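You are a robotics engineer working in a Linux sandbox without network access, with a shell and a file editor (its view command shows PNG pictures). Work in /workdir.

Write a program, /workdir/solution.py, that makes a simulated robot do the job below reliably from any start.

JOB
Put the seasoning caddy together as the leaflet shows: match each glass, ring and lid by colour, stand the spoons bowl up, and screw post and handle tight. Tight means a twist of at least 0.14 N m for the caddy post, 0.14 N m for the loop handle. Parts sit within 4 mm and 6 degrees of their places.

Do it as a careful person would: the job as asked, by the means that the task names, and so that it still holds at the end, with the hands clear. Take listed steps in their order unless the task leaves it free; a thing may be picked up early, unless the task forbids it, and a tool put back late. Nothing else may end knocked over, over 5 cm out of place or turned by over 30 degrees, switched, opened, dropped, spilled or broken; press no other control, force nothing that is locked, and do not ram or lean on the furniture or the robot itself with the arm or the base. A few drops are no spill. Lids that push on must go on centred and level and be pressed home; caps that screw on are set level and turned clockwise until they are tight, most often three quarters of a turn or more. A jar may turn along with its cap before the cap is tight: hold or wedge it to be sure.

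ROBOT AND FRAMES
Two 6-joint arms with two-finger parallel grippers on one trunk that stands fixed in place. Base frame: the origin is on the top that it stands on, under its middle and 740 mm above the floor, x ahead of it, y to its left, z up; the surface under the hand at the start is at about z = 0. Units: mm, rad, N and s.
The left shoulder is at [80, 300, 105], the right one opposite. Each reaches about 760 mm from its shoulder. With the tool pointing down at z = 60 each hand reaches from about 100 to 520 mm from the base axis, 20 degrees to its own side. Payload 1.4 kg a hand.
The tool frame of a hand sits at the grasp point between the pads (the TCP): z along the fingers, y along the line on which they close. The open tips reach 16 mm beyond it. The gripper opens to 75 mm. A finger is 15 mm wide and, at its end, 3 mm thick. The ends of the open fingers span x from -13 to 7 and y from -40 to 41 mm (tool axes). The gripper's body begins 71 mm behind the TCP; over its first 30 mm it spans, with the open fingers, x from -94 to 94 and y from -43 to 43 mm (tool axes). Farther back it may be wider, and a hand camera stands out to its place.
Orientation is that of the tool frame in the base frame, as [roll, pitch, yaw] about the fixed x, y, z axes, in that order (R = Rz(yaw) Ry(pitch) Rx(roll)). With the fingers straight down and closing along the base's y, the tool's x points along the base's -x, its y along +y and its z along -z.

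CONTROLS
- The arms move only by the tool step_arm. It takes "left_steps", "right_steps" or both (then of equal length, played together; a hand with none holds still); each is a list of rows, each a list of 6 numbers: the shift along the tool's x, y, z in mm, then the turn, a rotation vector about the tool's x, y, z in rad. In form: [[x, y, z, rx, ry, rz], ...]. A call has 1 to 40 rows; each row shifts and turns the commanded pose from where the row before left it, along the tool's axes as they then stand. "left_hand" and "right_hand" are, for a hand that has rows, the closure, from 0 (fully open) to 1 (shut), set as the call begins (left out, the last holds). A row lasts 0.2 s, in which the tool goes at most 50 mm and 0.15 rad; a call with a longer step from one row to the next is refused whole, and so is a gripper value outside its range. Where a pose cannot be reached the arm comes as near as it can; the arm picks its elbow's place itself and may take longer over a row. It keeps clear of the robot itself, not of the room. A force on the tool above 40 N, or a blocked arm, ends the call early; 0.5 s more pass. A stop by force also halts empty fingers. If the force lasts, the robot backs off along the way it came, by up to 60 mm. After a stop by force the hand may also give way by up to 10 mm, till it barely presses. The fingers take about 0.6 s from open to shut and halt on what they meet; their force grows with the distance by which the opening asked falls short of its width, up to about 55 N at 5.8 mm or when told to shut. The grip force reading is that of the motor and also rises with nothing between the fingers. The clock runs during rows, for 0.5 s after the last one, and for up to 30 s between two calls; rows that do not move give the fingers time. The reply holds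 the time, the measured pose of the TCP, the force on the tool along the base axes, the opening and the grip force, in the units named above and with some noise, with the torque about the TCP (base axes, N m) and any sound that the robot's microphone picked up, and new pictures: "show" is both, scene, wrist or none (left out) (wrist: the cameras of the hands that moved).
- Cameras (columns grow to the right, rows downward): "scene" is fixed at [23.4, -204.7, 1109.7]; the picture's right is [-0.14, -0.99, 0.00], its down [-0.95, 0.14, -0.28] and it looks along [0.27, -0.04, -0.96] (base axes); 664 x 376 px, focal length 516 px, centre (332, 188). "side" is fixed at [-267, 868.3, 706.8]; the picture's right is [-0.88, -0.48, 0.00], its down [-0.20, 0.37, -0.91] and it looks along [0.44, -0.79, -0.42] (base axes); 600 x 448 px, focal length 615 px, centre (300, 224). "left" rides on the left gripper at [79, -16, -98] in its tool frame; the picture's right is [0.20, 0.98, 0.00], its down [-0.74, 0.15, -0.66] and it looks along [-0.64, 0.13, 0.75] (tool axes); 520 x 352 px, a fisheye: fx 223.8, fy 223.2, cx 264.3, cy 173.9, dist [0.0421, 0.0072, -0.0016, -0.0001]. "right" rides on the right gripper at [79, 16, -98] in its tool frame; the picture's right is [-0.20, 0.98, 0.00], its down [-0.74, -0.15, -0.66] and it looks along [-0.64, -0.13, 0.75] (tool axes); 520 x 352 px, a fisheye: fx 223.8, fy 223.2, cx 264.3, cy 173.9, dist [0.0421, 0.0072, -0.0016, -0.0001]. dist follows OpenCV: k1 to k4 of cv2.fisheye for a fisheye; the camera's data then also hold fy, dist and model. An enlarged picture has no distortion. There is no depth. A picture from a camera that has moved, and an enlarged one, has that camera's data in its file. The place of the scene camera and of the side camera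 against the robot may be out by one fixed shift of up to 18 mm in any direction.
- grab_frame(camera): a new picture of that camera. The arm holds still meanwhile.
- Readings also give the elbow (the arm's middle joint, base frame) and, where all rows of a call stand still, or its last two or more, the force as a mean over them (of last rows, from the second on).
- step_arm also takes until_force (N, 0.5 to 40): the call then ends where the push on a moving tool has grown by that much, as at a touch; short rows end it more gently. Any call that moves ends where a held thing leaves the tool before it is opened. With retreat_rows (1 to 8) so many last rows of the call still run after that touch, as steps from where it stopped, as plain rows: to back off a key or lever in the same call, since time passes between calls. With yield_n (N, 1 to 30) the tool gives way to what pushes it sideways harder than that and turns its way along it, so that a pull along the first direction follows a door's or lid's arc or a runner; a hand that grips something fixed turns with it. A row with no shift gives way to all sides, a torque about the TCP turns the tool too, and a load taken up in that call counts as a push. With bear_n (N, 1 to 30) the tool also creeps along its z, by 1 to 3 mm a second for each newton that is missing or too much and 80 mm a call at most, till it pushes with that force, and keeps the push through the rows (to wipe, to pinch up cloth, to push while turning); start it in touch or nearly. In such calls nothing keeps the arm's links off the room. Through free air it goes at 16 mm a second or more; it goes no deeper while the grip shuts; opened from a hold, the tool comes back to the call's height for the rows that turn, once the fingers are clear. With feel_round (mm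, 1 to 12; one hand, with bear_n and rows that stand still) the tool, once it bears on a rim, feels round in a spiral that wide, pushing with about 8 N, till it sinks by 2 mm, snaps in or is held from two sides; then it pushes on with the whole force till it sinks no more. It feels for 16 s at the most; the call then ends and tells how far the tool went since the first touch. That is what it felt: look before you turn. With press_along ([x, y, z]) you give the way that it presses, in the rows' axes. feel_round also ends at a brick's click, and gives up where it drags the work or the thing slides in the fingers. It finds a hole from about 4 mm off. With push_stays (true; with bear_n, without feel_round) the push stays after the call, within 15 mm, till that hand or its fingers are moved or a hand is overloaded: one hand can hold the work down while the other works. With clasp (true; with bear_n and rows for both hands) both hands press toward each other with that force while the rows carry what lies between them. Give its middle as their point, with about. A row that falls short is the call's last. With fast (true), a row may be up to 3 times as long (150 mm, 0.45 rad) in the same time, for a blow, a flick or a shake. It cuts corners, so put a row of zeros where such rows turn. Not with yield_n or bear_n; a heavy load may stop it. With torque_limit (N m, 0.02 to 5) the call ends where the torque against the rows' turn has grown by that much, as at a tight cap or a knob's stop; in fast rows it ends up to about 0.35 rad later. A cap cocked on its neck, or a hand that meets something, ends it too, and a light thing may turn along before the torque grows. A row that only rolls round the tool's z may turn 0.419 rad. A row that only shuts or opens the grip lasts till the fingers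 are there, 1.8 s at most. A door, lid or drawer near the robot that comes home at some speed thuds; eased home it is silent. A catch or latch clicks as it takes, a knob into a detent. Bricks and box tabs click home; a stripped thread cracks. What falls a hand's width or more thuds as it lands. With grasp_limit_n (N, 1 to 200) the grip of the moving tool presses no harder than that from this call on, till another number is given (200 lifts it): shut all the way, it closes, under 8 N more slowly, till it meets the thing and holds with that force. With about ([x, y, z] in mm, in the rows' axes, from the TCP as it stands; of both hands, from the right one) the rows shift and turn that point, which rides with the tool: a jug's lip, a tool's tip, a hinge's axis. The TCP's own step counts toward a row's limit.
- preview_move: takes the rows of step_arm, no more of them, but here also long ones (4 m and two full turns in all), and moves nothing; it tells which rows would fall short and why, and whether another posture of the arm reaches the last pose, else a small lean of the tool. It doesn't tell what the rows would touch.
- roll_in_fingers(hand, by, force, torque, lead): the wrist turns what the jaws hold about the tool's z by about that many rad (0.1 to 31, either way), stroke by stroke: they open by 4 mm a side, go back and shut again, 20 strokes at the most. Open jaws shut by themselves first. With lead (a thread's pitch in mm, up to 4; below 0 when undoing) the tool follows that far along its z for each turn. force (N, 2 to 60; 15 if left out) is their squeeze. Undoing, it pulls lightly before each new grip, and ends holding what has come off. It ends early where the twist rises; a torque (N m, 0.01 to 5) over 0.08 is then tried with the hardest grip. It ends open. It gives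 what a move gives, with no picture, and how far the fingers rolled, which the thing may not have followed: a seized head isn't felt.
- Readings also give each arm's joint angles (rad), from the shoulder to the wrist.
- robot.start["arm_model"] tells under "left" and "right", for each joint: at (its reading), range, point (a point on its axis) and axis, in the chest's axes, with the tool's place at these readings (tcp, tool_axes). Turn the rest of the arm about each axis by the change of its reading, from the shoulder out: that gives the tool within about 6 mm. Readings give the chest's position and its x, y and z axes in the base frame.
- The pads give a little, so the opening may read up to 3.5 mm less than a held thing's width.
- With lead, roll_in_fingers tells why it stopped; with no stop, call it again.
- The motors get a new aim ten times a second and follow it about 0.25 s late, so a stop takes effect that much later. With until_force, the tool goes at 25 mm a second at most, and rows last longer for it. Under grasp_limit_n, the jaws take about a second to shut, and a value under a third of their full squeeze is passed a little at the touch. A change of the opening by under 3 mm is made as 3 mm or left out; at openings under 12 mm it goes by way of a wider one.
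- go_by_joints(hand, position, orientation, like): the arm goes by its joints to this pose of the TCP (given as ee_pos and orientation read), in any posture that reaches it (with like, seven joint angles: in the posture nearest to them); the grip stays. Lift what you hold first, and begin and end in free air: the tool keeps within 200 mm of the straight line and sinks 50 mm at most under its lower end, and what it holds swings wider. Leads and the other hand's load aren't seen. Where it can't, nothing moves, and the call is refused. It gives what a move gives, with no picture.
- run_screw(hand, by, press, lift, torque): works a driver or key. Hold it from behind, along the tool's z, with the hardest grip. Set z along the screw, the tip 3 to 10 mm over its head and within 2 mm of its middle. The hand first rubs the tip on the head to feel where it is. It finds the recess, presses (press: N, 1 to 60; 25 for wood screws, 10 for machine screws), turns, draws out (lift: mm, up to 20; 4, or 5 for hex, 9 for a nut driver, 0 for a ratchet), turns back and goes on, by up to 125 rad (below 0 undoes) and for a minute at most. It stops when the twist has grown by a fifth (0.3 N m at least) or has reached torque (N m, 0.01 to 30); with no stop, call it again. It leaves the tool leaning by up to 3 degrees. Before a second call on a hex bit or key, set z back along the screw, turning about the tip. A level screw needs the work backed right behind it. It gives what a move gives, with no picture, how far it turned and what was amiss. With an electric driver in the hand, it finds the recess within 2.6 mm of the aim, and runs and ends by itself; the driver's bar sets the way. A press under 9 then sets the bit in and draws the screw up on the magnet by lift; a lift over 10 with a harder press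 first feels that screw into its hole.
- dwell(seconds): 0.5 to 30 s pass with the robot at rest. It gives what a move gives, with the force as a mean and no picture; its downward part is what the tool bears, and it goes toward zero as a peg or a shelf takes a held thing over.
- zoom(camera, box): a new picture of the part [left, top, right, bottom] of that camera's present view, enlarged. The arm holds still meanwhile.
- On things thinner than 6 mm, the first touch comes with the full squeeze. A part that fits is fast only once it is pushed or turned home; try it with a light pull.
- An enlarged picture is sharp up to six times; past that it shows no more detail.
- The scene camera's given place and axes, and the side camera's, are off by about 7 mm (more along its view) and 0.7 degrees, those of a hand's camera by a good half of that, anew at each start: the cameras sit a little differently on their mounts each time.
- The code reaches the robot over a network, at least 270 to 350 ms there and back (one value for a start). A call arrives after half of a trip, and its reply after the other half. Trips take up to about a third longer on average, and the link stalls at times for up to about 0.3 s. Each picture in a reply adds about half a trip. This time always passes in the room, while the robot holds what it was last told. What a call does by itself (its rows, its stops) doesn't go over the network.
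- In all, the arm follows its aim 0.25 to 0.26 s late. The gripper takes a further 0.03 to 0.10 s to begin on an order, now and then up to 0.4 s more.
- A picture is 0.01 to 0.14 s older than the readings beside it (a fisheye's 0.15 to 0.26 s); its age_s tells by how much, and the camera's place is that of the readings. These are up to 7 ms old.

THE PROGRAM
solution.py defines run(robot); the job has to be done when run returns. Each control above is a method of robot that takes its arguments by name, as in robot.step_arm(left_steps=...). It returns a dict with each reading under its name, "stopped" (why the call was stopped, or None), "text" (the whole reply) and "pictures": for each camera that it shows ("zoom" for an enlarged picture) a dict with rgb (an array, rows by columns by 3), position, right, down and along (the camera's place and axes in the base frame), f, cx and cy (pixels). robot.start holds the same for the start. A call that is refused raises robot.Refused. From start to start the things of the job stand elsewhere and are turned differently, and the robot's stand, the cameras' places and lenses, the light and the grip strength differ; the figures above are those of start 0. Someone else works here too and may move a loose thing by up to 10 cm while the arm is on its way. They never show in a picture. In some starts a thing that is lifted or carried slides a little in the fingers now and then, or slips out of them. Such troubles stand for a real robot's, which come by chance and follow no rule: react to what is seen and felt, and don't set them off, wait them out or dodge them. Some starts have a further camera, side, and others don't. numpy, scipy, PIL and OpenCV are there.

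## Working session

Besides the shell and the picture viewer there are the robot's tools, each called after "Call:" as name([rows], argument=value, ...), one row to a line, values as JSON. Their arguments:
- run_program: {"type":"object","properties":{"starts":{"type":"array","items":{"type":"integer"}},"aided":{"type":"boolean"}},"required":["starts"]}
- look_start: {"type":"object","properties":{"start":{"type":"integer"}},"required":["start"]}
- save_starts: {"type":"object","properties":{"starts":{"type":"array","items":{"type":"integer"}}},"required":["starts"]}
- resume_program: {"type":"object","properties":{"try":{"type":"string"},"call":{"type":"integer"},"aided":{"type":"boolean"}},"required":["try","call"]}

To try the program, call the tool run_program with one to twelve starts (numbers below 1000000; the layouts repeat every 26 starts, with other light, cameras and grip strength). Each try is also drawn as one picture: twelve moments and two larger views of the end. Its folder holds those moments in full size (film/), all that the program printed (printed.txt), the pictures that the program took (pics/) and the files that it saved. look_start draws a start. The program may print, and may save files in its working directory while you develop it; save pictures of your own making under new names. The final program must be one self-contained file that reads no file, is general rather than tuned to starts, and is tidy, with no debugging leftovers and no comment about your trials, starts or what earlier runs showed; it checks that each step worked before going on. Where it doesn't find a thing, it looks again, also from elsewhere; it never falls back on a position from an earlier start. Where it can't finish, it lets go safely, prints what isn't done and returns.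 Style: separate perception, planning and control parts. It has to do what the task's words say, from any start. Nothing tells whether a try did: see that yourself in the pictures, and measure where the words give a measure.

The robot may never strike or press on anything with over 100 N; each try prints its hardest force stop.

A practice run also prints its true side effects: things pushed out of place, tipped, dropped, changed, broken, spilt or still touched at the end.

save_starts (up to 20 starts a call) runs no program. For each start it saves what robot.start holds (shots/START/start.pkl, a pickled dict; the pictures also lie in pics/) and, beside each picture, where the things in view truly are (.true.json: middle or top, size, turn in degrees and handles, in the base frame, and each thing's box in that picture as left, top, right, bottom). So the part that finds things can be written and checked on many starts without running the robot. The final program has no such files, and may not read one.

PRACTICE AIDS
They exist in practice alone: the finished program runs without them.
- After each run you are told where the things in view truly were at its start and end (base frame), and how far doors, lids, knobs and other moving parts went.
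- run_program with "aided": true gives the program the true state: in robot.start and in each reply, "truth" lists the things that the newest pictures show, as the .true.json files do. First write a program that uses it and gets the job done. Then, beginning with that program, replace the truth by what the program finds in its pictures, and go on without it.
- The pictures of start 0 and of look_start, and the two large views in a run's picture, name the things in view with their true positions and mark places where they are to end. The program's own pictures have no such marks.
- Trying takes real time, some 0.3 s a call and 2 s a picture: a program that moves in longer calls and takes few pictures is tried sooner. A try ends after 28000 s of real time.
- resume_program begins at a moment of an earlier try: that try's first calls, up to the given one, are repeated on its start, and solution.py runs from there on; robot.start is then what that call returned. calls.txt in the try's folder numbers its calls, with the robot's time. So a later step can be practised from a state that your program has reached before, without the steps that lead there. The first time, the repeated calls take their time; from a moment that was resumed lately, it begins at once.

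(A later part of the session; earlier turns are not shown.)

```bash
cd /workdir; ls; wc -l src/*
```

```text
build.py
dev.py
devhooks.py
exp
lg.py
lg.sh
mont.py
pics
runs
shots
solution.py
src
start0
sub.py
tmp
   195 src/10_geometry.py
   243 src/20_shapes.py
   321 src/30_vision.py
   461 src/40_world.py
   411 src/50_plan.py
   139 src/60_control.py
   346 src/70_job.py
  2116 total
```

```bash
cd /workdir; cat src/00* 2>/dev/null; cat src/10_geometry.py src/20_shapes.py
```

```text
"""Assembles the seasoning caddy: ring frame, post, glasses, lids, loop handle, spoons.

Perception  fits 3-D models of the parts to picture edges and keeps one joint estimate of the
            parts' poses and of the errors of arms and cameras.
Planning    chooses arm, grasp and path by reach and clearance.
Control     moves the soft arms accurately, grips, presses and turns.
Job         goes through the leaflet's steps and checks each of them.

Units are mm, rad, N and N m. Poses are 4 x 4 matrices in the base frame.
"""
import copy
import itertools
import math
from dataclasses import dataclass, field

import cv2
import numpy as np
from scipy.spatial import ConvexHull
from scipy.spatial.transform import Rotation

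# ======================================================================================
# Geometry and kinematics
# ======================================================================================

DEG = math.pi / 180
HANDS = ("left", "right")


class Trouble(Exception):
    """A step did not work out; the message says what was seen or felt."""


def norm(vectors):
    return np.linalg.norm(vectors, axis=-1)


def unit(vectors):
    return vectors / (norm(vectors)[..., None] + 1e-12)


def wrap(angle, period=2 * math.pi):
    return (angle + period / 2) % period - period / 2


def shift(x=0.0, y=0.0, z=0.0):
    pose = np.tile(np.eye(4), np.broadcast(x, y, z).shape + (1, 1))
    pose[..., 0, 3], pose[..., 1, 3], pose[..., 2, 3] = x, y, z
    return pose


def turn(axis, angle):
    """Rotation about the axis "x", "y" or "z"; the angle may be an array."""
    i, j = {"x": (1, 2), "y": (2, 0), "z": (0, 1)}[axis]
    pose = np.tile(np.eye(4), np.shape(angle) + (1, 1))
    pose[..., i, i] = pose[..., j, j] = np.cos(angle)
    pose[..., j, i] = np.sin(angle)
    pose[..., i, j] = -np.sin(angle)
    return pose


def twist(step):
    """Pose of a six-number step: a shift, then a rotation vector."""
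    step = np.asarray(step, float)
    pose = shift(step[..., 0], step[..., 1], step[..., 2])
    pose[..., :3, :3] = Rotation.from_rotvec(step[..., 3:]).as_matrix()
    return pose


def inverse(pose):
    return np.linalg.inv(pose)


def step_between(start, end):
    """The six-number step, in the axes of start, that leads to end."""
    relative = inverse(start) @ end
    return np.r_[relative[:3, 3], Rotation.from_matrix(relative[:3, :3]).as_rotvec()]


def blend(start, end, share):
    return start @ twist(step_between(start, end) * share)


def apply(pose, points):
    return np.asarray(points, float) @ np.swapaxes(pose[..., :3, :3], -1, -2) + (
        pose[:3, 3] if pose.ndim == 2 else pose[..., None, :3, 3])


def adjoint(pose):
    """Carries a small step from the pose's own axes to those of its parent."""
    matrix = np.kron(np.eye(2), pose[:3, :3])
    matrix[:3, 3:] = np.cross(pose[:3, 3], pose[:3, :3], axisb=0, axisc=0)
    return matrix


def yaw_of(pose):
    return math.atan2(pose[1, 0], pose[0, 0])


def slant_of(pose):
    """Angle between the pose's z axis and the vertical."""
    return math.acos(np.clip(pose[2, 2], -1, 1))


def is_lying(pose):
    return slant_of(pose) > 14 * DEG


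POINTING_DOWN = np.diag([-1.0, 1.0, -1.0, 1.0])


def attitude(heading, tilt=0.0, lean=0.0):
    """Tool orientation. Heading runs from the camera to the fingers, tilt swings the fingers
    that way from straight down, and lean swings them sideways."""
    return turn("z", heading) @ turn("y", -np.asarray(tilt)) @ turn("x", lean) @ POINTING_DOWN


class Kinematics:
    """One six-joint arm: swivel, shoulder, elbow, wrist pitch, wrist lean and roll."""

    UPPER_ARM, FOREARM, WRIST = 264.0, np.array([245.0, 0.0, 60.0]), 74.0
    TOOL = shift(-44.0, 0.0, -166.3) @ POINTING_DOWN
    LOW = np.array([-2.583, -1.536, 0.035, -1.536, 0.035, -2.059])
    HIGH = np.array([3.019, 2.059, 3.054, 1.536, 3.107, 2.059])

    def __init__(self, hand):
        self.sign = -1 if hand == "left" else 1
        self.base = np.array([60.0, -300.0 * self.sign, 105.0])

    def links(self, joints):
        """Poses at the six joints and, last, of the tool."""
        q = np.moveaxis(np.asarray(joints, float), -1, 0)
        steps = (shift(*self.base) @ turn("z", self.sign * q[0]),
                 shift(20.0) @ turn("y", q[1]),
                 shift(z=self.UPPER_ARM) @ turn("y", q[2] - math.pi / 2),
                 shift(*self.FOREARM) @ turn("y", q[3] - math.pi / 2),
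                 shift(z=-self.WRIST) @ turn("x", -self.sign * (q[4] - math.pi / 2)),
                 turn("z", -self.sign * q[5]),
                 self.TOOL)
        return list(itertools.accumulate(steps, np.matmul))

    def tool(self, joints):
        return self.links(joints)[-1]

    def axes(self, joints):
        """A point on each joint's axis, the axes' directions, and the tool pose."""
        links = self.links(joints)
        directions = [self.sign * links[0][:3, 2], *(link[:3, 1] for link in links[1:4]),
                      -self.sign * links[4][:3, 0], -self.sign * links[5][:3, 2]]
        return np.array([link[:3, 3] for link in links[:6]]), np.array(directions), links[6]

    def joints(self, tool):
        """Joint angles for tool poses; a pose out of reach gives a stretched elbow."""
        wrist = tool @ inverse(self.TOOL)
        x, y, z = np.moveaxis(wrist[..., :3, 3] - self.base, -1, 0)
        swivel = np.arctan2(y, x)
        rest = turn("z", -swivel) @ wrist
        pitch = np.arctan2(rest[..., 0, 2], rest[..., 2, 2])
        lean = -np.arcsin(np.clip(rest[..., 1, 2], -1, 1))
        roll = np.arctan2(rest[..., 1, 0], rest[..., 1, 1])
        out = np.hypot(x, y) - 20.0 + self.WRIST * np.sin(pitch)
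        up = z + self.WRIST * np.cos(pitch)
        span, upper, fore = np.hypot(out, up), self.UPPER_ARM, norm(self.FOREARM)
        spread = np.arccos(np.clip((upper**2 + span**2 - fore**2) / (2 * upper * span), -1, 1))
        shoulder = np.arctan2(out, up) - spread
        forearm = math.atan2(self.FOREARM[2], self.FOREARM[0]) - np.arctan2(
            up - upper * np.cos(shoulder), out - upper * np.sin(shoulder))
        return np.stack([self.sign * swivel, shoulder, forearm - shoulder + math.pi / 2,
                         pitch - forearm + math.pi / 2, math.pi / 2 - self.sign * lean,
                         -self.sign * roll], axis=-1)

    def margin(self, joints):
        """How far the joints are from their nearest limit, a nearly straight elbow included."""
        low = self.LOW + [0, 0, 0.45, 0, 0, 0]
        return np.minimum(joints - low, self.HIGH - joints).min(axis=-1)

    def reachable(self, tool, margin):
        """The poses, with the joints held back from their limits by a margin."""
        return self.tool(np.clip(self.joints(tool), self.LOW + margin, self.HIGH - margin))

    def weight_torques(self, joints, payload):
        """Torque of the arm's own weight and of a payload (kg) about each joint."""
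        points, directions, tool = self.axes(joints)
        masses = np.array([1.2, 1.0, 0.45, 0.4, 0.8, payload])
        centres = np.array([points[1:3].mean(0), points[2:4].mean(0), points[3], points[4],
                            apply(tool, [-35, 0, -100]), tool[:3, 3]])
        return np.array([
            np.cross(centres[first:] - point, [0, 0, -0.00981]) @ direction @ masses[first:]
            for first, point, direction in zip((0, 0, 1, 2, 4, 4), points, directions)])

    def bearing(self, place):
        """Direction from the arm's base to a place."""
        return math.atan2(place[1] - self.base[1], place[0] - self.base[0])


KINEMATICS = {hand: Kinematics(hand) for hand in HANDS}


# ======================================================================================
# Models of the parts
# ======================================================================================

# Materials; from STEEL on their colour is too changeable to vouch for an edge.
(TABLE, WOOD, RED, GREEN, YELLOW, WHITE, HOLE, HAND,
 STEEL, CHILLI, SUGAR, VINEGAR, FISH_SAUCE, MIRROR) = MATERIALS = range(14)
COLOURS = {"red": RED, "white": WHITE, "green": GREEN, "yellow": YELLOW}
FILLINGS = {RED: CHILLI, WHITE: SUGAR, GREEN: VINEGAR, YELLOW: FISH_SAUCE}


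class Lathe:
    """A solid of revolution. The profile runs up the outside and holds (radius, height,
    material up to the next point); frame places the solid's axes in the part."""

    def __init__(self, profile, frame=np.eye(4), squash=1.0):
        self.rigid = frame
        self.frame = frame @ np.diag([1.0, squash, 1.0, 1.0])
        self.to_own = inverse(self.frame)
        corners = np.array([point[:2] for point in profile], float)
        self.start, self.end = corners[:-1], corners[1:]
        self.materials = np.array([point[2] for point in profile[:-1]])
        self.low, self.high = np.minimum(self.start, self.end), np.maximum(self.start, self.end)

    def cast(self, eye, rays):
        """Where each ray first meets the solid, in ray lengths, and the material there."""
        x, y, z = apply(self.to_own, eye)
        dx, dy, dz = (rays @ self.to_own[:3, :3].T).T[:, :, None]
        widening, rise = (self.end - self.start).T
        flat = np.abs(rise) < 1e-6
        slope = widening / np.where(flat, 1.0, rise)
        radius = self.start[:, 0] + slope * (z - self.start[:, 1])
        a = dx**2 + dy**2 - (slope * dz)**2
        b = dx * x + dy * y - radius * slope * dz
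        with np.errstate(all="ignore"):
            root = np.sqrt(b**2 - a * (x**2 + y**2 - radius**2))
            depth = (self.start[:, 1] - z) / dz
            reach = np.hypot(x + depth * dx, y + depth * dy)
            hit = flat & (depth > 0) & (reach >= self.low[:, 0]) & (reach <= self.high[:, 0])
            depth = np.where(hit, depth, np.inf)
            for other in ((-b - root) / a, (-b + root) / a):
                height = z + other * dz
                hit = ~flat & (other > 0) & (height >= self.low[:, 1]) & (height <= self.high[:, 1])
                depth = np.where(hit & (other < depth), other, depth)
        return depth.min(axis=1), self.materials[depth.argmin(axis=1)]

    def outline(self, eye, spacing):
        """Points and tangents of the lines that may show as edges from the eye."""
        eye = apply(self.to_own, eye)
        widening, rise = (self.end - self.start).T
        points, tangents = [], []
        for k, (radius, height) in enumerate(self.start):
            if radius > 0:
                angle = np.linspace(0, 2 * math.pi, max(12, int(6.3 * radius / spacing)), False)
                cos, sin = np.cos(angle), np.sin(angle)
                facing = [rise[n] * (eye[0] * cos + eye[1] * sin - radius)
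                          > widening[n] * (eye[2] - height) for n in (k - 1, k)]
                border = self.materials[k - 1] != self.materials[k]
                shows = (facing[0] != facing[1]) | (border & facing[0])
                points.append(np.c_[radius * cos, radius * sin, height + 0 * cos][shows])
                tangents.append(np.c_[-sin, cos, 0 * cos][shows])
            if abs(rise[k]) > 1e-6:
                slope = widening[k] / rise[k]
                cosine = (radius + slope * (eye[2] - height)) / (norm(eye[:2]) + 1e-9)
                count = round(abs(rise[k]) / spacing) if abs(cosine) < 1 else 0
                for side in (-1, 1) if count else ():
                    angle = math.atan2(eye[1], eye[0]) + side * math.acos(cosine)
                    out = np.array([math.cos(angle), math.sin(angle), 0.0])
                    along = slope * out + [0, 0, 1]
                    points.append(radius * out + [0, 0, height]
                                  + np.outer((np.arange(count) + 0.5) / count * rise[k], along))
                    tangents.append(np.tile(along, (count, 1)))
        return apply(self.frame, np.vstack(points)), np.vstack(tangents) @ self.frame[:3, :3].T

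    def surface(self):
        """Points spread over the surface, and their materials."""
        points, materials = [], []
        for start, end, material in zip(self.start, self.end, self.materials):
            count = math.ceil(norm(end - start) / 12)
            for share in (np.arange(count) + 0.5) / count:
                radius, height = start + share * (end - start)
                angle = np.linspace(0, 2 * math.pi, int(np.clip(radius / 1.8, 3, 16)), False)
                points += [(radius * math.cos(a), radius * math.sin(a), height) for a in angle]
                materials += [material] * len(angle)
        return apply(self.frame, points), np.array(materials)

    def distance(self, points):
        """Distance to the solid, taken as a stack of full discs."""
        own = apply(inverse(self.rigid), points)
        radius, height = norm(own[:, :2])[:, None], own[:, 2:]
        walls = self.end[:, 1] > self.start[:, 1]
        out = radius - self.high[walls, 0]
        beyond = np.maximum(self.low[walls, 1] - height, height - self.high[walls, 1])
        return np.where((out > 0) & (beyond > 0), np.hypot(out, beyond),
                        np.maximum(out, beyond)).min(axis=1)


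class Block:
    """A convex solid of one material, given by its corners."""

    def __init__(self, corners, material):
        self.corners, self.material = np.array(corners, float), material
        hull = ConvexHull(self.corners)
        self.planes, self.faces = hull.equations, hull.simplices
        self.creases = [(face, other, *np.intersect1d(self.faces[face], self.faces[other]))
                        for face, others in enumerate(hull.neighbors)
                        for other in others if other > face]

    def cast(self, eye, rays):
        closing = rays @ self.planes[:, :3].T
        with np.errstate(all="ignore"):
            depth = -(self.planes @ np.r_[eye, 1]) / closing
        enter = np.where(closing < 0, depth, 0).max(axis=1)
        leave = np.where(closing > 0, depth, np.inf).min(axis=1)
        return np.where(enter < leave, enter, np.inf), np.full(len(rays), self.material)

    def outline(self, eye, spacing):
        facing = self.planes @ np.r_[eye, 1] > 0
        points, tangents = [np.empty((0, 3))], [np.empty((0, 3))]
        for face, other, first, last in self.creases:
            if facing[face] != facing[other]:
                along = self.corners[last] - self.corners[first]
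                count = math.ceil(norm(along) / spacing)
                points.append(self.corners[first]
                              + np.outer((np.arange(count) + 0.5) / count, along))
                tangents.append(np.tile(unit(along), (count, 1)))
        return np.vstack(points), np.vstack(tangents)

    def surface(self):
        shares = np.array([(a, b, 9 - a - b) for a in (1, 4, 7) for b in (1, 4, 7) if a + b < 9])
        points = (shares / 9 @ self.corners[self.faces]).reshape(-1, 3)
        return points, np.full(len(points), self.material)

    def distance(self, points):
        return (points @ self.planes[:, :3].T + self.planes[:, 3]).max(axis=1)


class Shape:
    """A rigid part made of several solids."""

    def __init__(self, *solids):
        self.solids = solids
        surfaces = [solid.surface() for solid in solids]
        self.points, self.materials = (np.concatenate(column) for column in zip(*surfaces))
        extent = np.vstack([self.points] + [s.corners for s in solids if isinstance(s, Block)])
        self.centre = (extent.min(axis=0) + extent.max(axis=0)) / 2
        self.radius = norm(extent - self.centre).max() + 3

    def cast(self, eye, rays):
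        depth, material = np.full(len(rays), np.inf), np.full(len(rays), TABLE)
        near = np.flatnonzero(norm(np.cross(unit(rays), self.centre - eye)) < self.radius)
        for solid in self.solids if len(near) else ():
            own_depth, own_material = solid.cast(eye, rays[near])
            closer = own_depth < depth[near]
            depth[near[closer]], material[near[closer]] = own_depth[closer], own_material[closer]
        return depth, material

    def outline(self, eye, spacing):
        lines = [solid.outline(eye, spacing) for solid in self.solids]
        return (np.vstack(column) for column in zip(*lines))

    def distance(self, points):
        return np.min([solid.distance(points) for solid in self.solids], axis=0)


def box(length, width, height, material):
    return Block(list(itertools.product((-length / 2, length / 2), (-width / 2, width / 2),
                                        (0, height))), material)


def ring_solid(colour, place):
    corners = [(28.6, 24), (33, 24), (33, 36), (30.3, 36), (28.6, 34.3), (28.6, 24)]
    return Lathe([(*corner, colour) for corner in corners], shift(*place))


def tube_solid(place):
    return Lathe([(0, 0, MIRROR), (10.5, 0, MIRROR), (10.5, 38, WHITE), (6.5, 38, WHITE),
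                  (5, 36.3, HOLE), (5, 3, HOLE), (0, 3, HOLE)], shift(*place))


def glass_shape(colour):
    filling = FILLINGS[colour]
    return Shape(Lathe([(0, 8.2, filling), (22.4, 8.2, filling), (24.4, 57, filling),
                        (0, 57, filling)]),
                 Lathe([(26.9, 59.2, colour), (27.3, 59.2, colour), (27.3, 73.8, colour),
                        (26.9, 73.8, colour), (26.9, 59.2, colour)]))


def lid_shape(colour):
    corners = [(0, 0), (23, 0), (23, 7), (28.5, 7), (28.5, 10), (9.5, 16), (9.5, 27), (7.5, 29),
               (0, 29)]
    return Shape(Lathe([(*corner, colour) for corner in corners]))


def fingers_shape(opening):
    """Both fingers in tool axes, as slices that are each convex."""
    solids = []
    for side in (-1, 1):
        sections = [[(x, side * (opening / 2 + y), z)
                     for x, y in ((near, 0), (far, 0), (far, thin), (near, thick))]
                    for z, near, far, thick, thin in FINGER]
        solids += [Block(lower + upper, HAND) for lower, upper in zip(sections, sections[1:])]
    return Shape(*solids)


# Cross-sections of a finger: z, x of its camera side and far side, thickness at these two.
FINGER = ((16, 6.5, -6.4, 2.8, 2), (-8, 6.5, -23.6, 7, 2), (-34, 6.5, -42.5, 16.6, 2.5),
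          (-56, 6.5, -92, 25, 8))
GRIP_POINT = np.array([1.0, 0.0, 13.0])
PALM = Shape(Block(list(itertools.product((-94, 8), (-62, 62), (-90, -54))), HAND))

FOOT_TOP, STUD_TOP, HUB_TOP, TUBE_TOP, RING_TOP = 16.0, 80.0, 52.0, 38.0, 36.0
GLASS_TOP, PLUG_DEPTH, POST_SHOULDER, POST_TOP, LOOP_CENTRE = 76.0, 7.0, 52.0, 64.0, 47.0
STAND_TOP, STAND_PLACE, RACK_TOP, RACK_FLOOR, TUBE_FLOOR = 12.0, 47.5, 32.0, 5.0, 3.0
RINGS = {"red": (33, 33), "white": (33, -33), "green": (-33, 33), "yellow": (-33, -33)}
TUBES = ((64, 0), (0, 64), (0, -64), (-64, 0))
RACK_HOLES, THREAD_PITCH = (-90, -30, 30, 90), 1.25

FOOT = Shape(Lathe([(0, 0, WOOD), (86.8, 0, WOOD), (86.8, 13.6, WOOD), (84.3, FOOT_TOP, WOOD),
                    (3.9, FOOT_TOP, MIRROR), (3.9, 68, STEEL), (3.9, 79, STEEL),
                    (3, STUD_TOP, STEEL), (0, STUD_TOP, STEEL)]))
FRAME = Shape(*(ring_solid(COLOURS[colour], place) for colour, place in RINGS.items()),
              *(tube_solid(place) for place in TUBES),
              Lathe([(4.4, 0, MIRROR), (13.5, 0, MIRROR), (13.5, HUB_TOP, WHITE),
                     (4.4, HUB_TOP, HOLE), (4.4, 0, HOLE)]))
POST = Shape(Lathe([(0, 0, MIRROR), (10.85, 0, MIRROR), (10.85, 49.5, MIRROR),
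                    (9.3, POST_SHOULDER, STEEL), (3.9, POST_SHOULDER, MIRROR), (3.9, 63, MIRROR),
                    (3, POST_TOP, STEEL), (0, POST_TOP, STEEL)]))
HANDLE = Shape(Lathe([(0, 0, MIRROR), (10.9, 0, MIRROR), (10.9, 14, STEEL), (6.9, 21, STEEL),
                      (0, 21, STEEL)]),
               Lathe([(24.4 + 4.5 * math.cos(a), 4.5 * math.sin(a), STEEL)
                      for a in np.linspace(0, 2 * math.pi, 17)],
                     shift(z=LOOP_CENTRE) @ turn("x", math.pi / 2), squash=1.02))
SPOON = Shape(Lathe([(0, 0, WOOD), (4.35, 0, WOOD), (4.35, 69, WOOD), (2, 70, MIRROR),
                     (2, 85, MIRROR), (0, 85, MIRROR)]),
              Lathe([(11 * math.sin(a), 99.3 - 15.8 * math.cos(a), MIRROR)
                     for a in np.linspace(0, math.pi, 13)], squash=0.26))
STAND = Shape(box(178, 75, STAND_TOP, WOOD))
RACK = Shape(box(234, 60, RACK_TOP, WOOD))
LEAFLET = Shape(Block([(x + back, y, z) for x, z in ((0, 0), (147, 266)) for y in (-209, 209)
                       for back in (0, 3)], WHITE))
```

```bash
cd /workdir; cat src/30_vision.py
```

```text
# ======================================================================================
# Perception: pictures, and models fitted to their edges
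# ======================================================================================

def soft(value, width):
    """Smooth step from 0 to 1 where the value passes zero."""
    return 0.5 + 0.5 * np.tanh(value / (2 * width))


def sample(image, pixels):
    pixels = np.asarray(pixels, np.float32) - 0.5
    return cv2.remap(image, pixels, None, cv2.INTER_LINEAR, borderMode=cv2.BORDER_REPLICATE)


def colour_tones(rgb):
    """Redness, blueness and brightness, each as a logarithm."""
    red, green, blue = cv2.split(np.log(rgb + np.float32(8)))
    return np.dstack([red - green, blue - green, green])


def table_tone(rgb, otherwise=(-0.28, 0.0, 4.85)):
    """Colour tone of the blue-green table, which serves as the picture's white balance."""
    tones = colour_tones(rgb[::3, ::3].astype(np.float32)).reshape(-1, 3)
    table = tones[(tones[:, 0] < -0.12) & (tones[:, 0] > -0.6) & (np.abs(tones[:, 1]) < 0.17)]
    return np.median(table, axis=0) if len(table) > 0.06 * len(tones) else np.array(otherwise)


def material_maps(rgb, table):
    """For each material, how well each pixel's colour fits it."""
    red, blue, bright = cv2.split((colour_tones(rgb) - table).astype(np.float32))
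    maps = np.zeros((len(MATERIALS),) + red.shape, np.float32)
    grey = soft(red - 0.12, 0.03) * soft(0.44 - red, 0.04) * soft(0.16 - np.abs(blue), 0.04)
    maps[TABLE] = soft(0.13 - np.abs(red), 0.03) * soft(0.15 - np.abs(blue), 0.04)
    maps[WOOD] = (soft(red - 0.33, 0.04) * soft(1.05 - red, 0.06) * soft(-blue - 0.1, 0.03)
                  * soft(blue + 0.58, 0.05))
    maps[RED] = soft(red - 0.7, 0.1) * soft(blue + 0.2, 0.05)
    maps[GREEN] = soft(0.05 - red, 0.05) * soft(-blue - 0.22, 0.05)
    maps[YELLOW] = soft(red - 0.2, 0.05) * soft(-blue - 0.55, 0.07) * soft(0.8 - red, 0.06)
    maps[WHITE] = maps[STEEL] = maps[SUGAR] = grey * soft(bright - 0.12, 0.07)
    maps[CHILLI] = soft(red - 0.55, 0.05) * soft(-blue - 0.31, 0.03) * soft(-bright - 0.15, 0.07)
    maps[VINEGAR] = soft(0.33 - red, 0.04) * soft(red + 0.15, 0.06) * soft(-blue - 0.2, 0.04)
    maps[FISH_SAUCE] = (soft(red - 0.34, 0.02) * soft(1.0 - red, 0.06) * soft(blue + 0.31, 0.03)
                        * soft(-bright, 0.07))
    maps[HOLE] = soft(-bright - 0.75, 0.1)
    maps[HAND] = grey * soft(-bright, 0.07)
    return maps


class Lens:
    """Pinhole or fisheye projection from camera axes to pixels."""

    def __init__(self, focal, centre, size, distortion=None):
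        self.focal, self.centre = np.array(focal, float), np.array(centre, float)
        self.size, self.distortion = np.array(size), distortion

    @classmethod
    def of(cls, picture):
        return cls((picture["f"], picture.get("fy", picture["f"])), (picture["cx"], picture["cy"]),
                   picture["rgb"].shape[1::-1], picture.get("dist"))

    def project(self, points):
        if self.distortion is None:
            return points[..., :2] / np.maximum(points[..., 2:], 1e-3) * self.focal + self.centre
        across = norm(points[..., :2]) + 1e-9
        angle = np.arctan2(across, points[..., 2])
        bent = angle * np.polyval([*self.distortion[::-1], 1], angle**2)
        return points[..., :2] * (bent / across)[..., None] * self.focal + self.centre

    def shows(self, pixels, border=3):
        return ((pixels > border) & (pixels < self.size - border)).all(axis=-1)


class View:
    """A picture, prepared for finding edges between materials."""

    def __init__(self, rgb, lens, table):
        self.rgb, self.lens, self.table = rgb, lens, table
        self.smooth = cv2.GaussianBlur(rgb.astype(np.float32), (0, 0), 0.8)
        self.stack = np.vstack(material_maps(self.smooth, table))

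    def reduced(self, factor):
        if factor == 1:
            return self
        rgb = cv2.resize(self.rgb, None, fx=1 / factor, fy=1 / factor, interpolation=cv2.INTER_AREA)
        lens = Lens(self.lens.focal / factor, self.lens.centre / factor, rgb.shape[1::-1],
                    self.lens.distortion)
        return View(rgb, lens, self.table)

    @property
    def maps(self):
        return self.stack.reshape(len(MATERIALS), *self.rgb.shape[:2])

    def without(self, scene, clutter=0.0):
        """A copy for seeking: blind to the clutter and to these (shape, pose in camera axes)
        pairs, and taking all that is not table for possible metal."""
        keep = np.ones(self.rgb.shape[:2], np.float32) - clutter
        for shape, pose in scene:
            points = apply(pose, shape.points * 1.1 - shape.centre * 0.1)
            if points[:, 2].min() > 20:
                cv2.fillConvexPoly(keep, cv2.convexHull(self.lens.project(points).astype(np.int32)), 0)
        maps = self.maps.copy()
        maps[MIRROR] = maps[STEEL] = 1 - maps[TABLE]
        view = copy.copy(self)
        view.stack = np.vstack(maps * keep)
        return view

    def likeness(self, materials, pixels):
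        """How much the pixels (one row for each material given) look like that material."""
        pixels = np.clip(pixels, 1, self.lens.size - 1)
        pixels[..., 1] += materials[:, None] * self.lens.size[1]
        return sample(self.stack, pixels)

    def evidence(self, edges, pixels, reach):
        """Colour contrast across the edges at the pixels (a row for each edge), and the
        agreement, from 0 to 1, of the colours on its two sides with the model."""
        normal = edges.normals[:, None].astype(np.float32)
        pixels = pixels.astype(np.float32)
        contrast = norm(sample(self.smooth, pixels + reach * normal)
                        - sample(self.smooth, pixels - reach * normal))
        before, after = pixels - 2.5 * normal, pixels + 2.5 * normal
        inner = self.likeness(edges.inner, before) * (1 - self.likeness(edges.inner, after))
        outer = self.likeness(edges.outer, after) * (1 - self.likeness(edges.outer, before))
        vague = ((edges.inner >= STEEL) | (edges.inner == edges.outer))[:, None]
        trust = np.where(vague | (edges.outer != TABLE)[:, None], 0.7, 0.25)
        agreement = np.maximum(np.maximum(inner, trust * outer), np.where(vague, 0.3, 0.03))
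        return contrast, agreement * self.lens.shows(pixels)


def paste_tile(mosaic, lens, picture):
    """Draws an enlarged picture into a mosaic of the same camera, at the mosaic's brightness."""
    own = Lens.of(picture)
    scale = lens.focal / own.focal
    matrix = np.c_[np.diag(scale), lens.centre - 0.5 - scale * (own.centre - 0.5)]
    size = tuple(int(side) for side in lens.size)
    tile = cv2.warpAffine(picture["rgb"], matrix, size, borderMode=cv2.BORDER_REPLICATE)
    inside = cv2.warpAffine(np.ones(own.size[::-1], np.float32), matrix, size) > 0.99
    gain = np.median(mosaic[inside]) / max(np.median(tile[inside]), 1)
    mosaic[inside] = np.clip(tile[inside] * gain, 0, 255)


@dataclass
class Edges:
    """Points on a part's visible edges, with the materials on their two sides."""
    points: np.ndarray
    pixels: np.ndarray
    normals: np.ndarray
    inner: np.ndarray
    outer: np.ndarray


def cast_rays(scene, rays):
    """Nearest hit of camera rays on (shape, pose in camera axes) pairs."""
    depth, material = np.full(len(rays), np.inf), np.full(len(rays), TABLE)
    for shape, pose in scene:
        own_depth, own_material = shape.cast(-pose[:3, 3] @ pose[:3, :3], rays @ pose[:3, :3])
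        material = np.where(own_depth < depth, own_material, material)
        depth = np.minimum(depth, own_depth)
    return depth, material


def visible_edges(lens, shape, pose, scene, spacing=4.0):
    """The edges that a part at this pose (camera axes) shows among the other things."""
    pixel_size = norm(apply(pose, shape.centre)) / lens.focal[0]
    points, tangents = shape.outline(inverse(pose)[:3, 3], spacing * pixel_size)
    rays = apply(pose, points)
    inside = lens.shows(lens.project(rays)) & (rays[:, 2] > 0)
    points, rays, tangents = points[inside], rays[inside], tangents[inside] @ pose[:3, :3].T
    aside = unit(np.cross(tangents, rays)) * norm(rays)[:, None] / lens.focal[0]
    level = 1 - 0.7 / norm(rays)
    (depth_a, material_a), (depth_b, material_b) = (
        cast_rays([(shape, pose)], rays + sign * aside) for sign in (1, -1))
    flip = depth_a < depth_b
    aside[flip] *= -1
    inner, outer = np.where(flip, material_a, material_b), np.where(flip, material_b, material_a)
    far = np.maximum(depth_a, depth_b)
    keep = np.flatnonzero((far > level) & (inner != outer))
    behind, background = cast_rays(scene, rays[keep] + 2 * aside[keep])
    outer[keep] = np.where(behind < far[keep], background, outer[keep])
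    covered = np.minimum(behind, cast_rays(scene, rays[keep] - 2 * aside[keep])[0])
    keep = keep[covered > level[keep] - 3 / norm(rays[keep])]
    pixels = lens.project(rays[keep])
    normals = unit(lens.project(rays[keep] + 0.01 * tangents[keep]) - pixels) @ [[0, -1], [1, 0]]
    normals *= np.sign(((lens.project(rays[keep] + aside[keep]) - pixels) * normals).sum(1))[:, None]
    return Edges(points[keep], pixels, normals, inner[keep], outer[keep])


def edge_motion(lens, edges, pose):
    """How far each edge moves along its normal for a small step of the part."""
    moved = lens.project(apply(pose @ twist(np.eye(6) * 1e-4), edges.points))
    return ((moved - edges.pixels) * edges.normals).sum(axis=-1).T / 1e-4


@dataclass
class Fit:
    """What one picture says of a part's pose in camera axes.

    quality is the share of the model's edges that were found. information and pull describe
    the measurement alone, as a Gaussian over steps from the fitted pose."""
    pose: np.ndarray
    quality: float = 0.0
    information: np.ndarray = None
    pull: np.ndarray = None


def rough_fit(view, shape, pose, covariance, scene):
    """Tries many poses drawn from the expected spread and closes in on the best one."""
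    random = np.random.default_rng(0)
    root = np.linalg.cholesky(covariance)
    best = np.zeros((1, 6))
    for count, spread in ((5000, 1.5), (2000, 0.35), (1000, 0.12)):
        centre = pose @ twist(root @ best[0])
        edges = visible_edges(view.lens, shape, centre, scene, spacing=3.0)
        if len(edges.points) < 8:
            return centre
        few = random.permutation(len(edges.points))[:110]
        edges = Edges(*(column[few] for column in vars(edges).values()))
        draws = best[random.integers(len(best), size=count)] + spread * random.normal(size=(count, 6))
        draws[:len(best)] = best
        pixels = view.lens.project(apply(pose @ twist(draws @ root.T), edges.points))
        contrast, agreement = view.evidence(edges, pixels.swapaxes(0, 1), 1.5)
        score = (agreement * contrast / (contrast + 25)).mean(axis=0)
        best = draws[np.argsort(0.01 * score.max() * (draws**2).sum(axis=1) - score)[:12]]
    return pose @ twist(root @ best[0])


def match_edges(view, edges, tolerance):
    """Offset along its normal to the picture edge that suits each model edge, and its weight."""
    offsets = np.arange(-2.5 * tolerance - 1, 2.5 * tolerance + 1.01, 0.5)
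    pixels = edges.pixels[:, None] + edges.normals[:, None] * offsets[:, None]
    contrast, agreement = view.evidence(edges, pixels, 0.5)
    before, here, after = contrast[:, :-2], contrast[:, 1:-1], contrast[:, 2:]
    peak = (here >= before) & (here > after)
    exact = offsets[1:-1] + 0.25 * peak * (before - after) / np.minimum(
        before - 2 * here + after, -1e-6)
    weight = peak * agreement[:, 1:-1] * here / (here + 12) * np.exp(-0.5 * (exact / tolerance)**2)
    rows, best = np.arange(len(weight)), weight.argmax(axis=1)
    return exact[rows, best], weight[rows, best]


def fit_shape(view, shape, expected, covariance, scene):
    """Fits a part's model to the picture, near its expected pose (camera axes).

    A seventh unknown swells the outline evenly, so that blur does not pass for nearness."""
    edges = visible_edges(view.lens, shape, expected, scene)
    if len(edges.points) < 12:
        return Fit(expected)
    motion = edge_motion(view.lens, edges, expected)
    spread = math.sqrt(np.einsum("ij,jk,ik->i", motion, covariance, motion).max())
    pose, tolerance = expected, max(2.0, 1.5 * spread)
    if spread > 3:
        size = shape.radius * view.lens.focal[0] / norm(apply(expected, shape.centre))
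        factor = int(np.clip(min(size / 45, spread / 4), 1, 4))
        pose = rough_fit(view.reduced(factor), shape, expected, covariance, scene)
        tolerance = 2.0 + 1.5 * factor
    prior = np.zeros((7, 7))
    prior[:6, :6], prior[6, 6] = np.linalg.inv(covariance), 1 / 0.35**2
    for tolerance in np.geomspace(tolerance, 1.3, 3 + int(tolerance / 2.5)):
        edges = visible_edges(view.lens, shape, pose, scene)
        if len(edges.points) < 12:
            return Fit(expected)
        offsets, weights = match_edges(view, edges, tolerance)
        motion = np.c_[edge_motion(view.lens, edges, pose), np.ones(len(offsets))]
        noise = (0.25 * tolerance)**2 * max(1.0, weights.sum() / 25)
        strayed, step = np.r_[step_between(expected, pose), 0], np.zeros(7)
        for _ in range(6):
            misfit = offsets - motion @ step
            weighted = motion.T * weights / (1 + (misfit / (0.4 * tolerance))**2) / noise
            step = np.linalg.solve(weighted @ motion + prior, weighted @ offsets - prior @ strayed)
        pose = pose @ twist(step[:6])
    needed = np.where((edges.inner >= STEEL) | (edges.inner == edges.outer), 0.06, 0.1)
    quality = np.mean((weights > needed) & (np.abs(misfit) < 1.0))
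    joint = weighted @ motion
    information = joint[:6, :6] - np.outer(joint[6, :6], joint[6, :6]) / (joint[6, 6] + prior[6, 6])
    return Fit(pose, quality, information, weighted[:6] @ (offsets - motion @ step))


def colour_agreement(view, shape, pose, scene):
    """How well the colours in the picture suit a part at this pose (camera axes), 0 to 1."""
    rays = apply(pose, shape.points)
    pixels = view.lens.project(rays)
    depth, materials = cast_rays([(shape, pose)], rays)
    seen = view.lens.shows(pixels) & (depth < cast_rays(scene, rays)[0]) & (materials != HOLE)
    return view.likeness(materials[seen], pixels[seen, None]).mean() if seen.any() else 0.0


def colour_candidates(view, camera, shape, rests, area, count):
    """Places where the colours suit the part lying in one of the rest poses.

    area is (x_min, x_max, y_min, y_max). Gives up to count poses, the likeliest first."""
    random = np.random.default_rng(0)
    known = np.flatnonzero(shape.materials != HOLE)
    known = known[np.resize(random.permutation(len(known)), 48)]
    stride = float(np.clip(shape.radius / 8, 4, 16))
    places = np.mgrid[area[0]:area[1]:stride, area[2]:area[3]:stride, 0:1].reshape(3, -1).T
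    to_camera = inverse(camera)
    places = places[view.lens.shows(view.lens.project(apply(to_camera, places)))]
    materials, scores = shape.materials[known], []
    if not len(places):
        return []
    offsets = (places @ to_camera[:3, :3].T).astype(np.float32)

    def likeness(points):
        points = apply(to_camera, points).astype(np.float32)
        return np.concatenate([
            view.likeness(materials, view.lens.project(points[:, None] + part)).mean(axis=0)
            for part in np.array_split(offsets, len(offsets) // 20000 + 1)])

    for rest in rests:
        core, centre = apply(rest, shape.points[known]), apply(rest, shape.centre)
        outward = unit((core - centre) * [1, 1, 0])
        extent = ((apply(rest, shape.points) - centre) @ outward.T).max(axis=0)
        halo = core + outward * (extent + 14 - ((core - centre) * outward).sum(axis=1))[:, None]
        scores.append(likeness(core) - 0.8 * likeness(halo))
    score, best_rest, found = np.max(scores, axis=0), np.argmax(scores, axis=0), []
    while len(found) < count and score.max() > 0.04:
        best = score.argmax()
        found.append(shift(*places[best]) @ rests[best_rest[best]])
        score[norm(places - places[best]) < max(25.0, 0.5 * shape.radius)] = 0
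    return found
```

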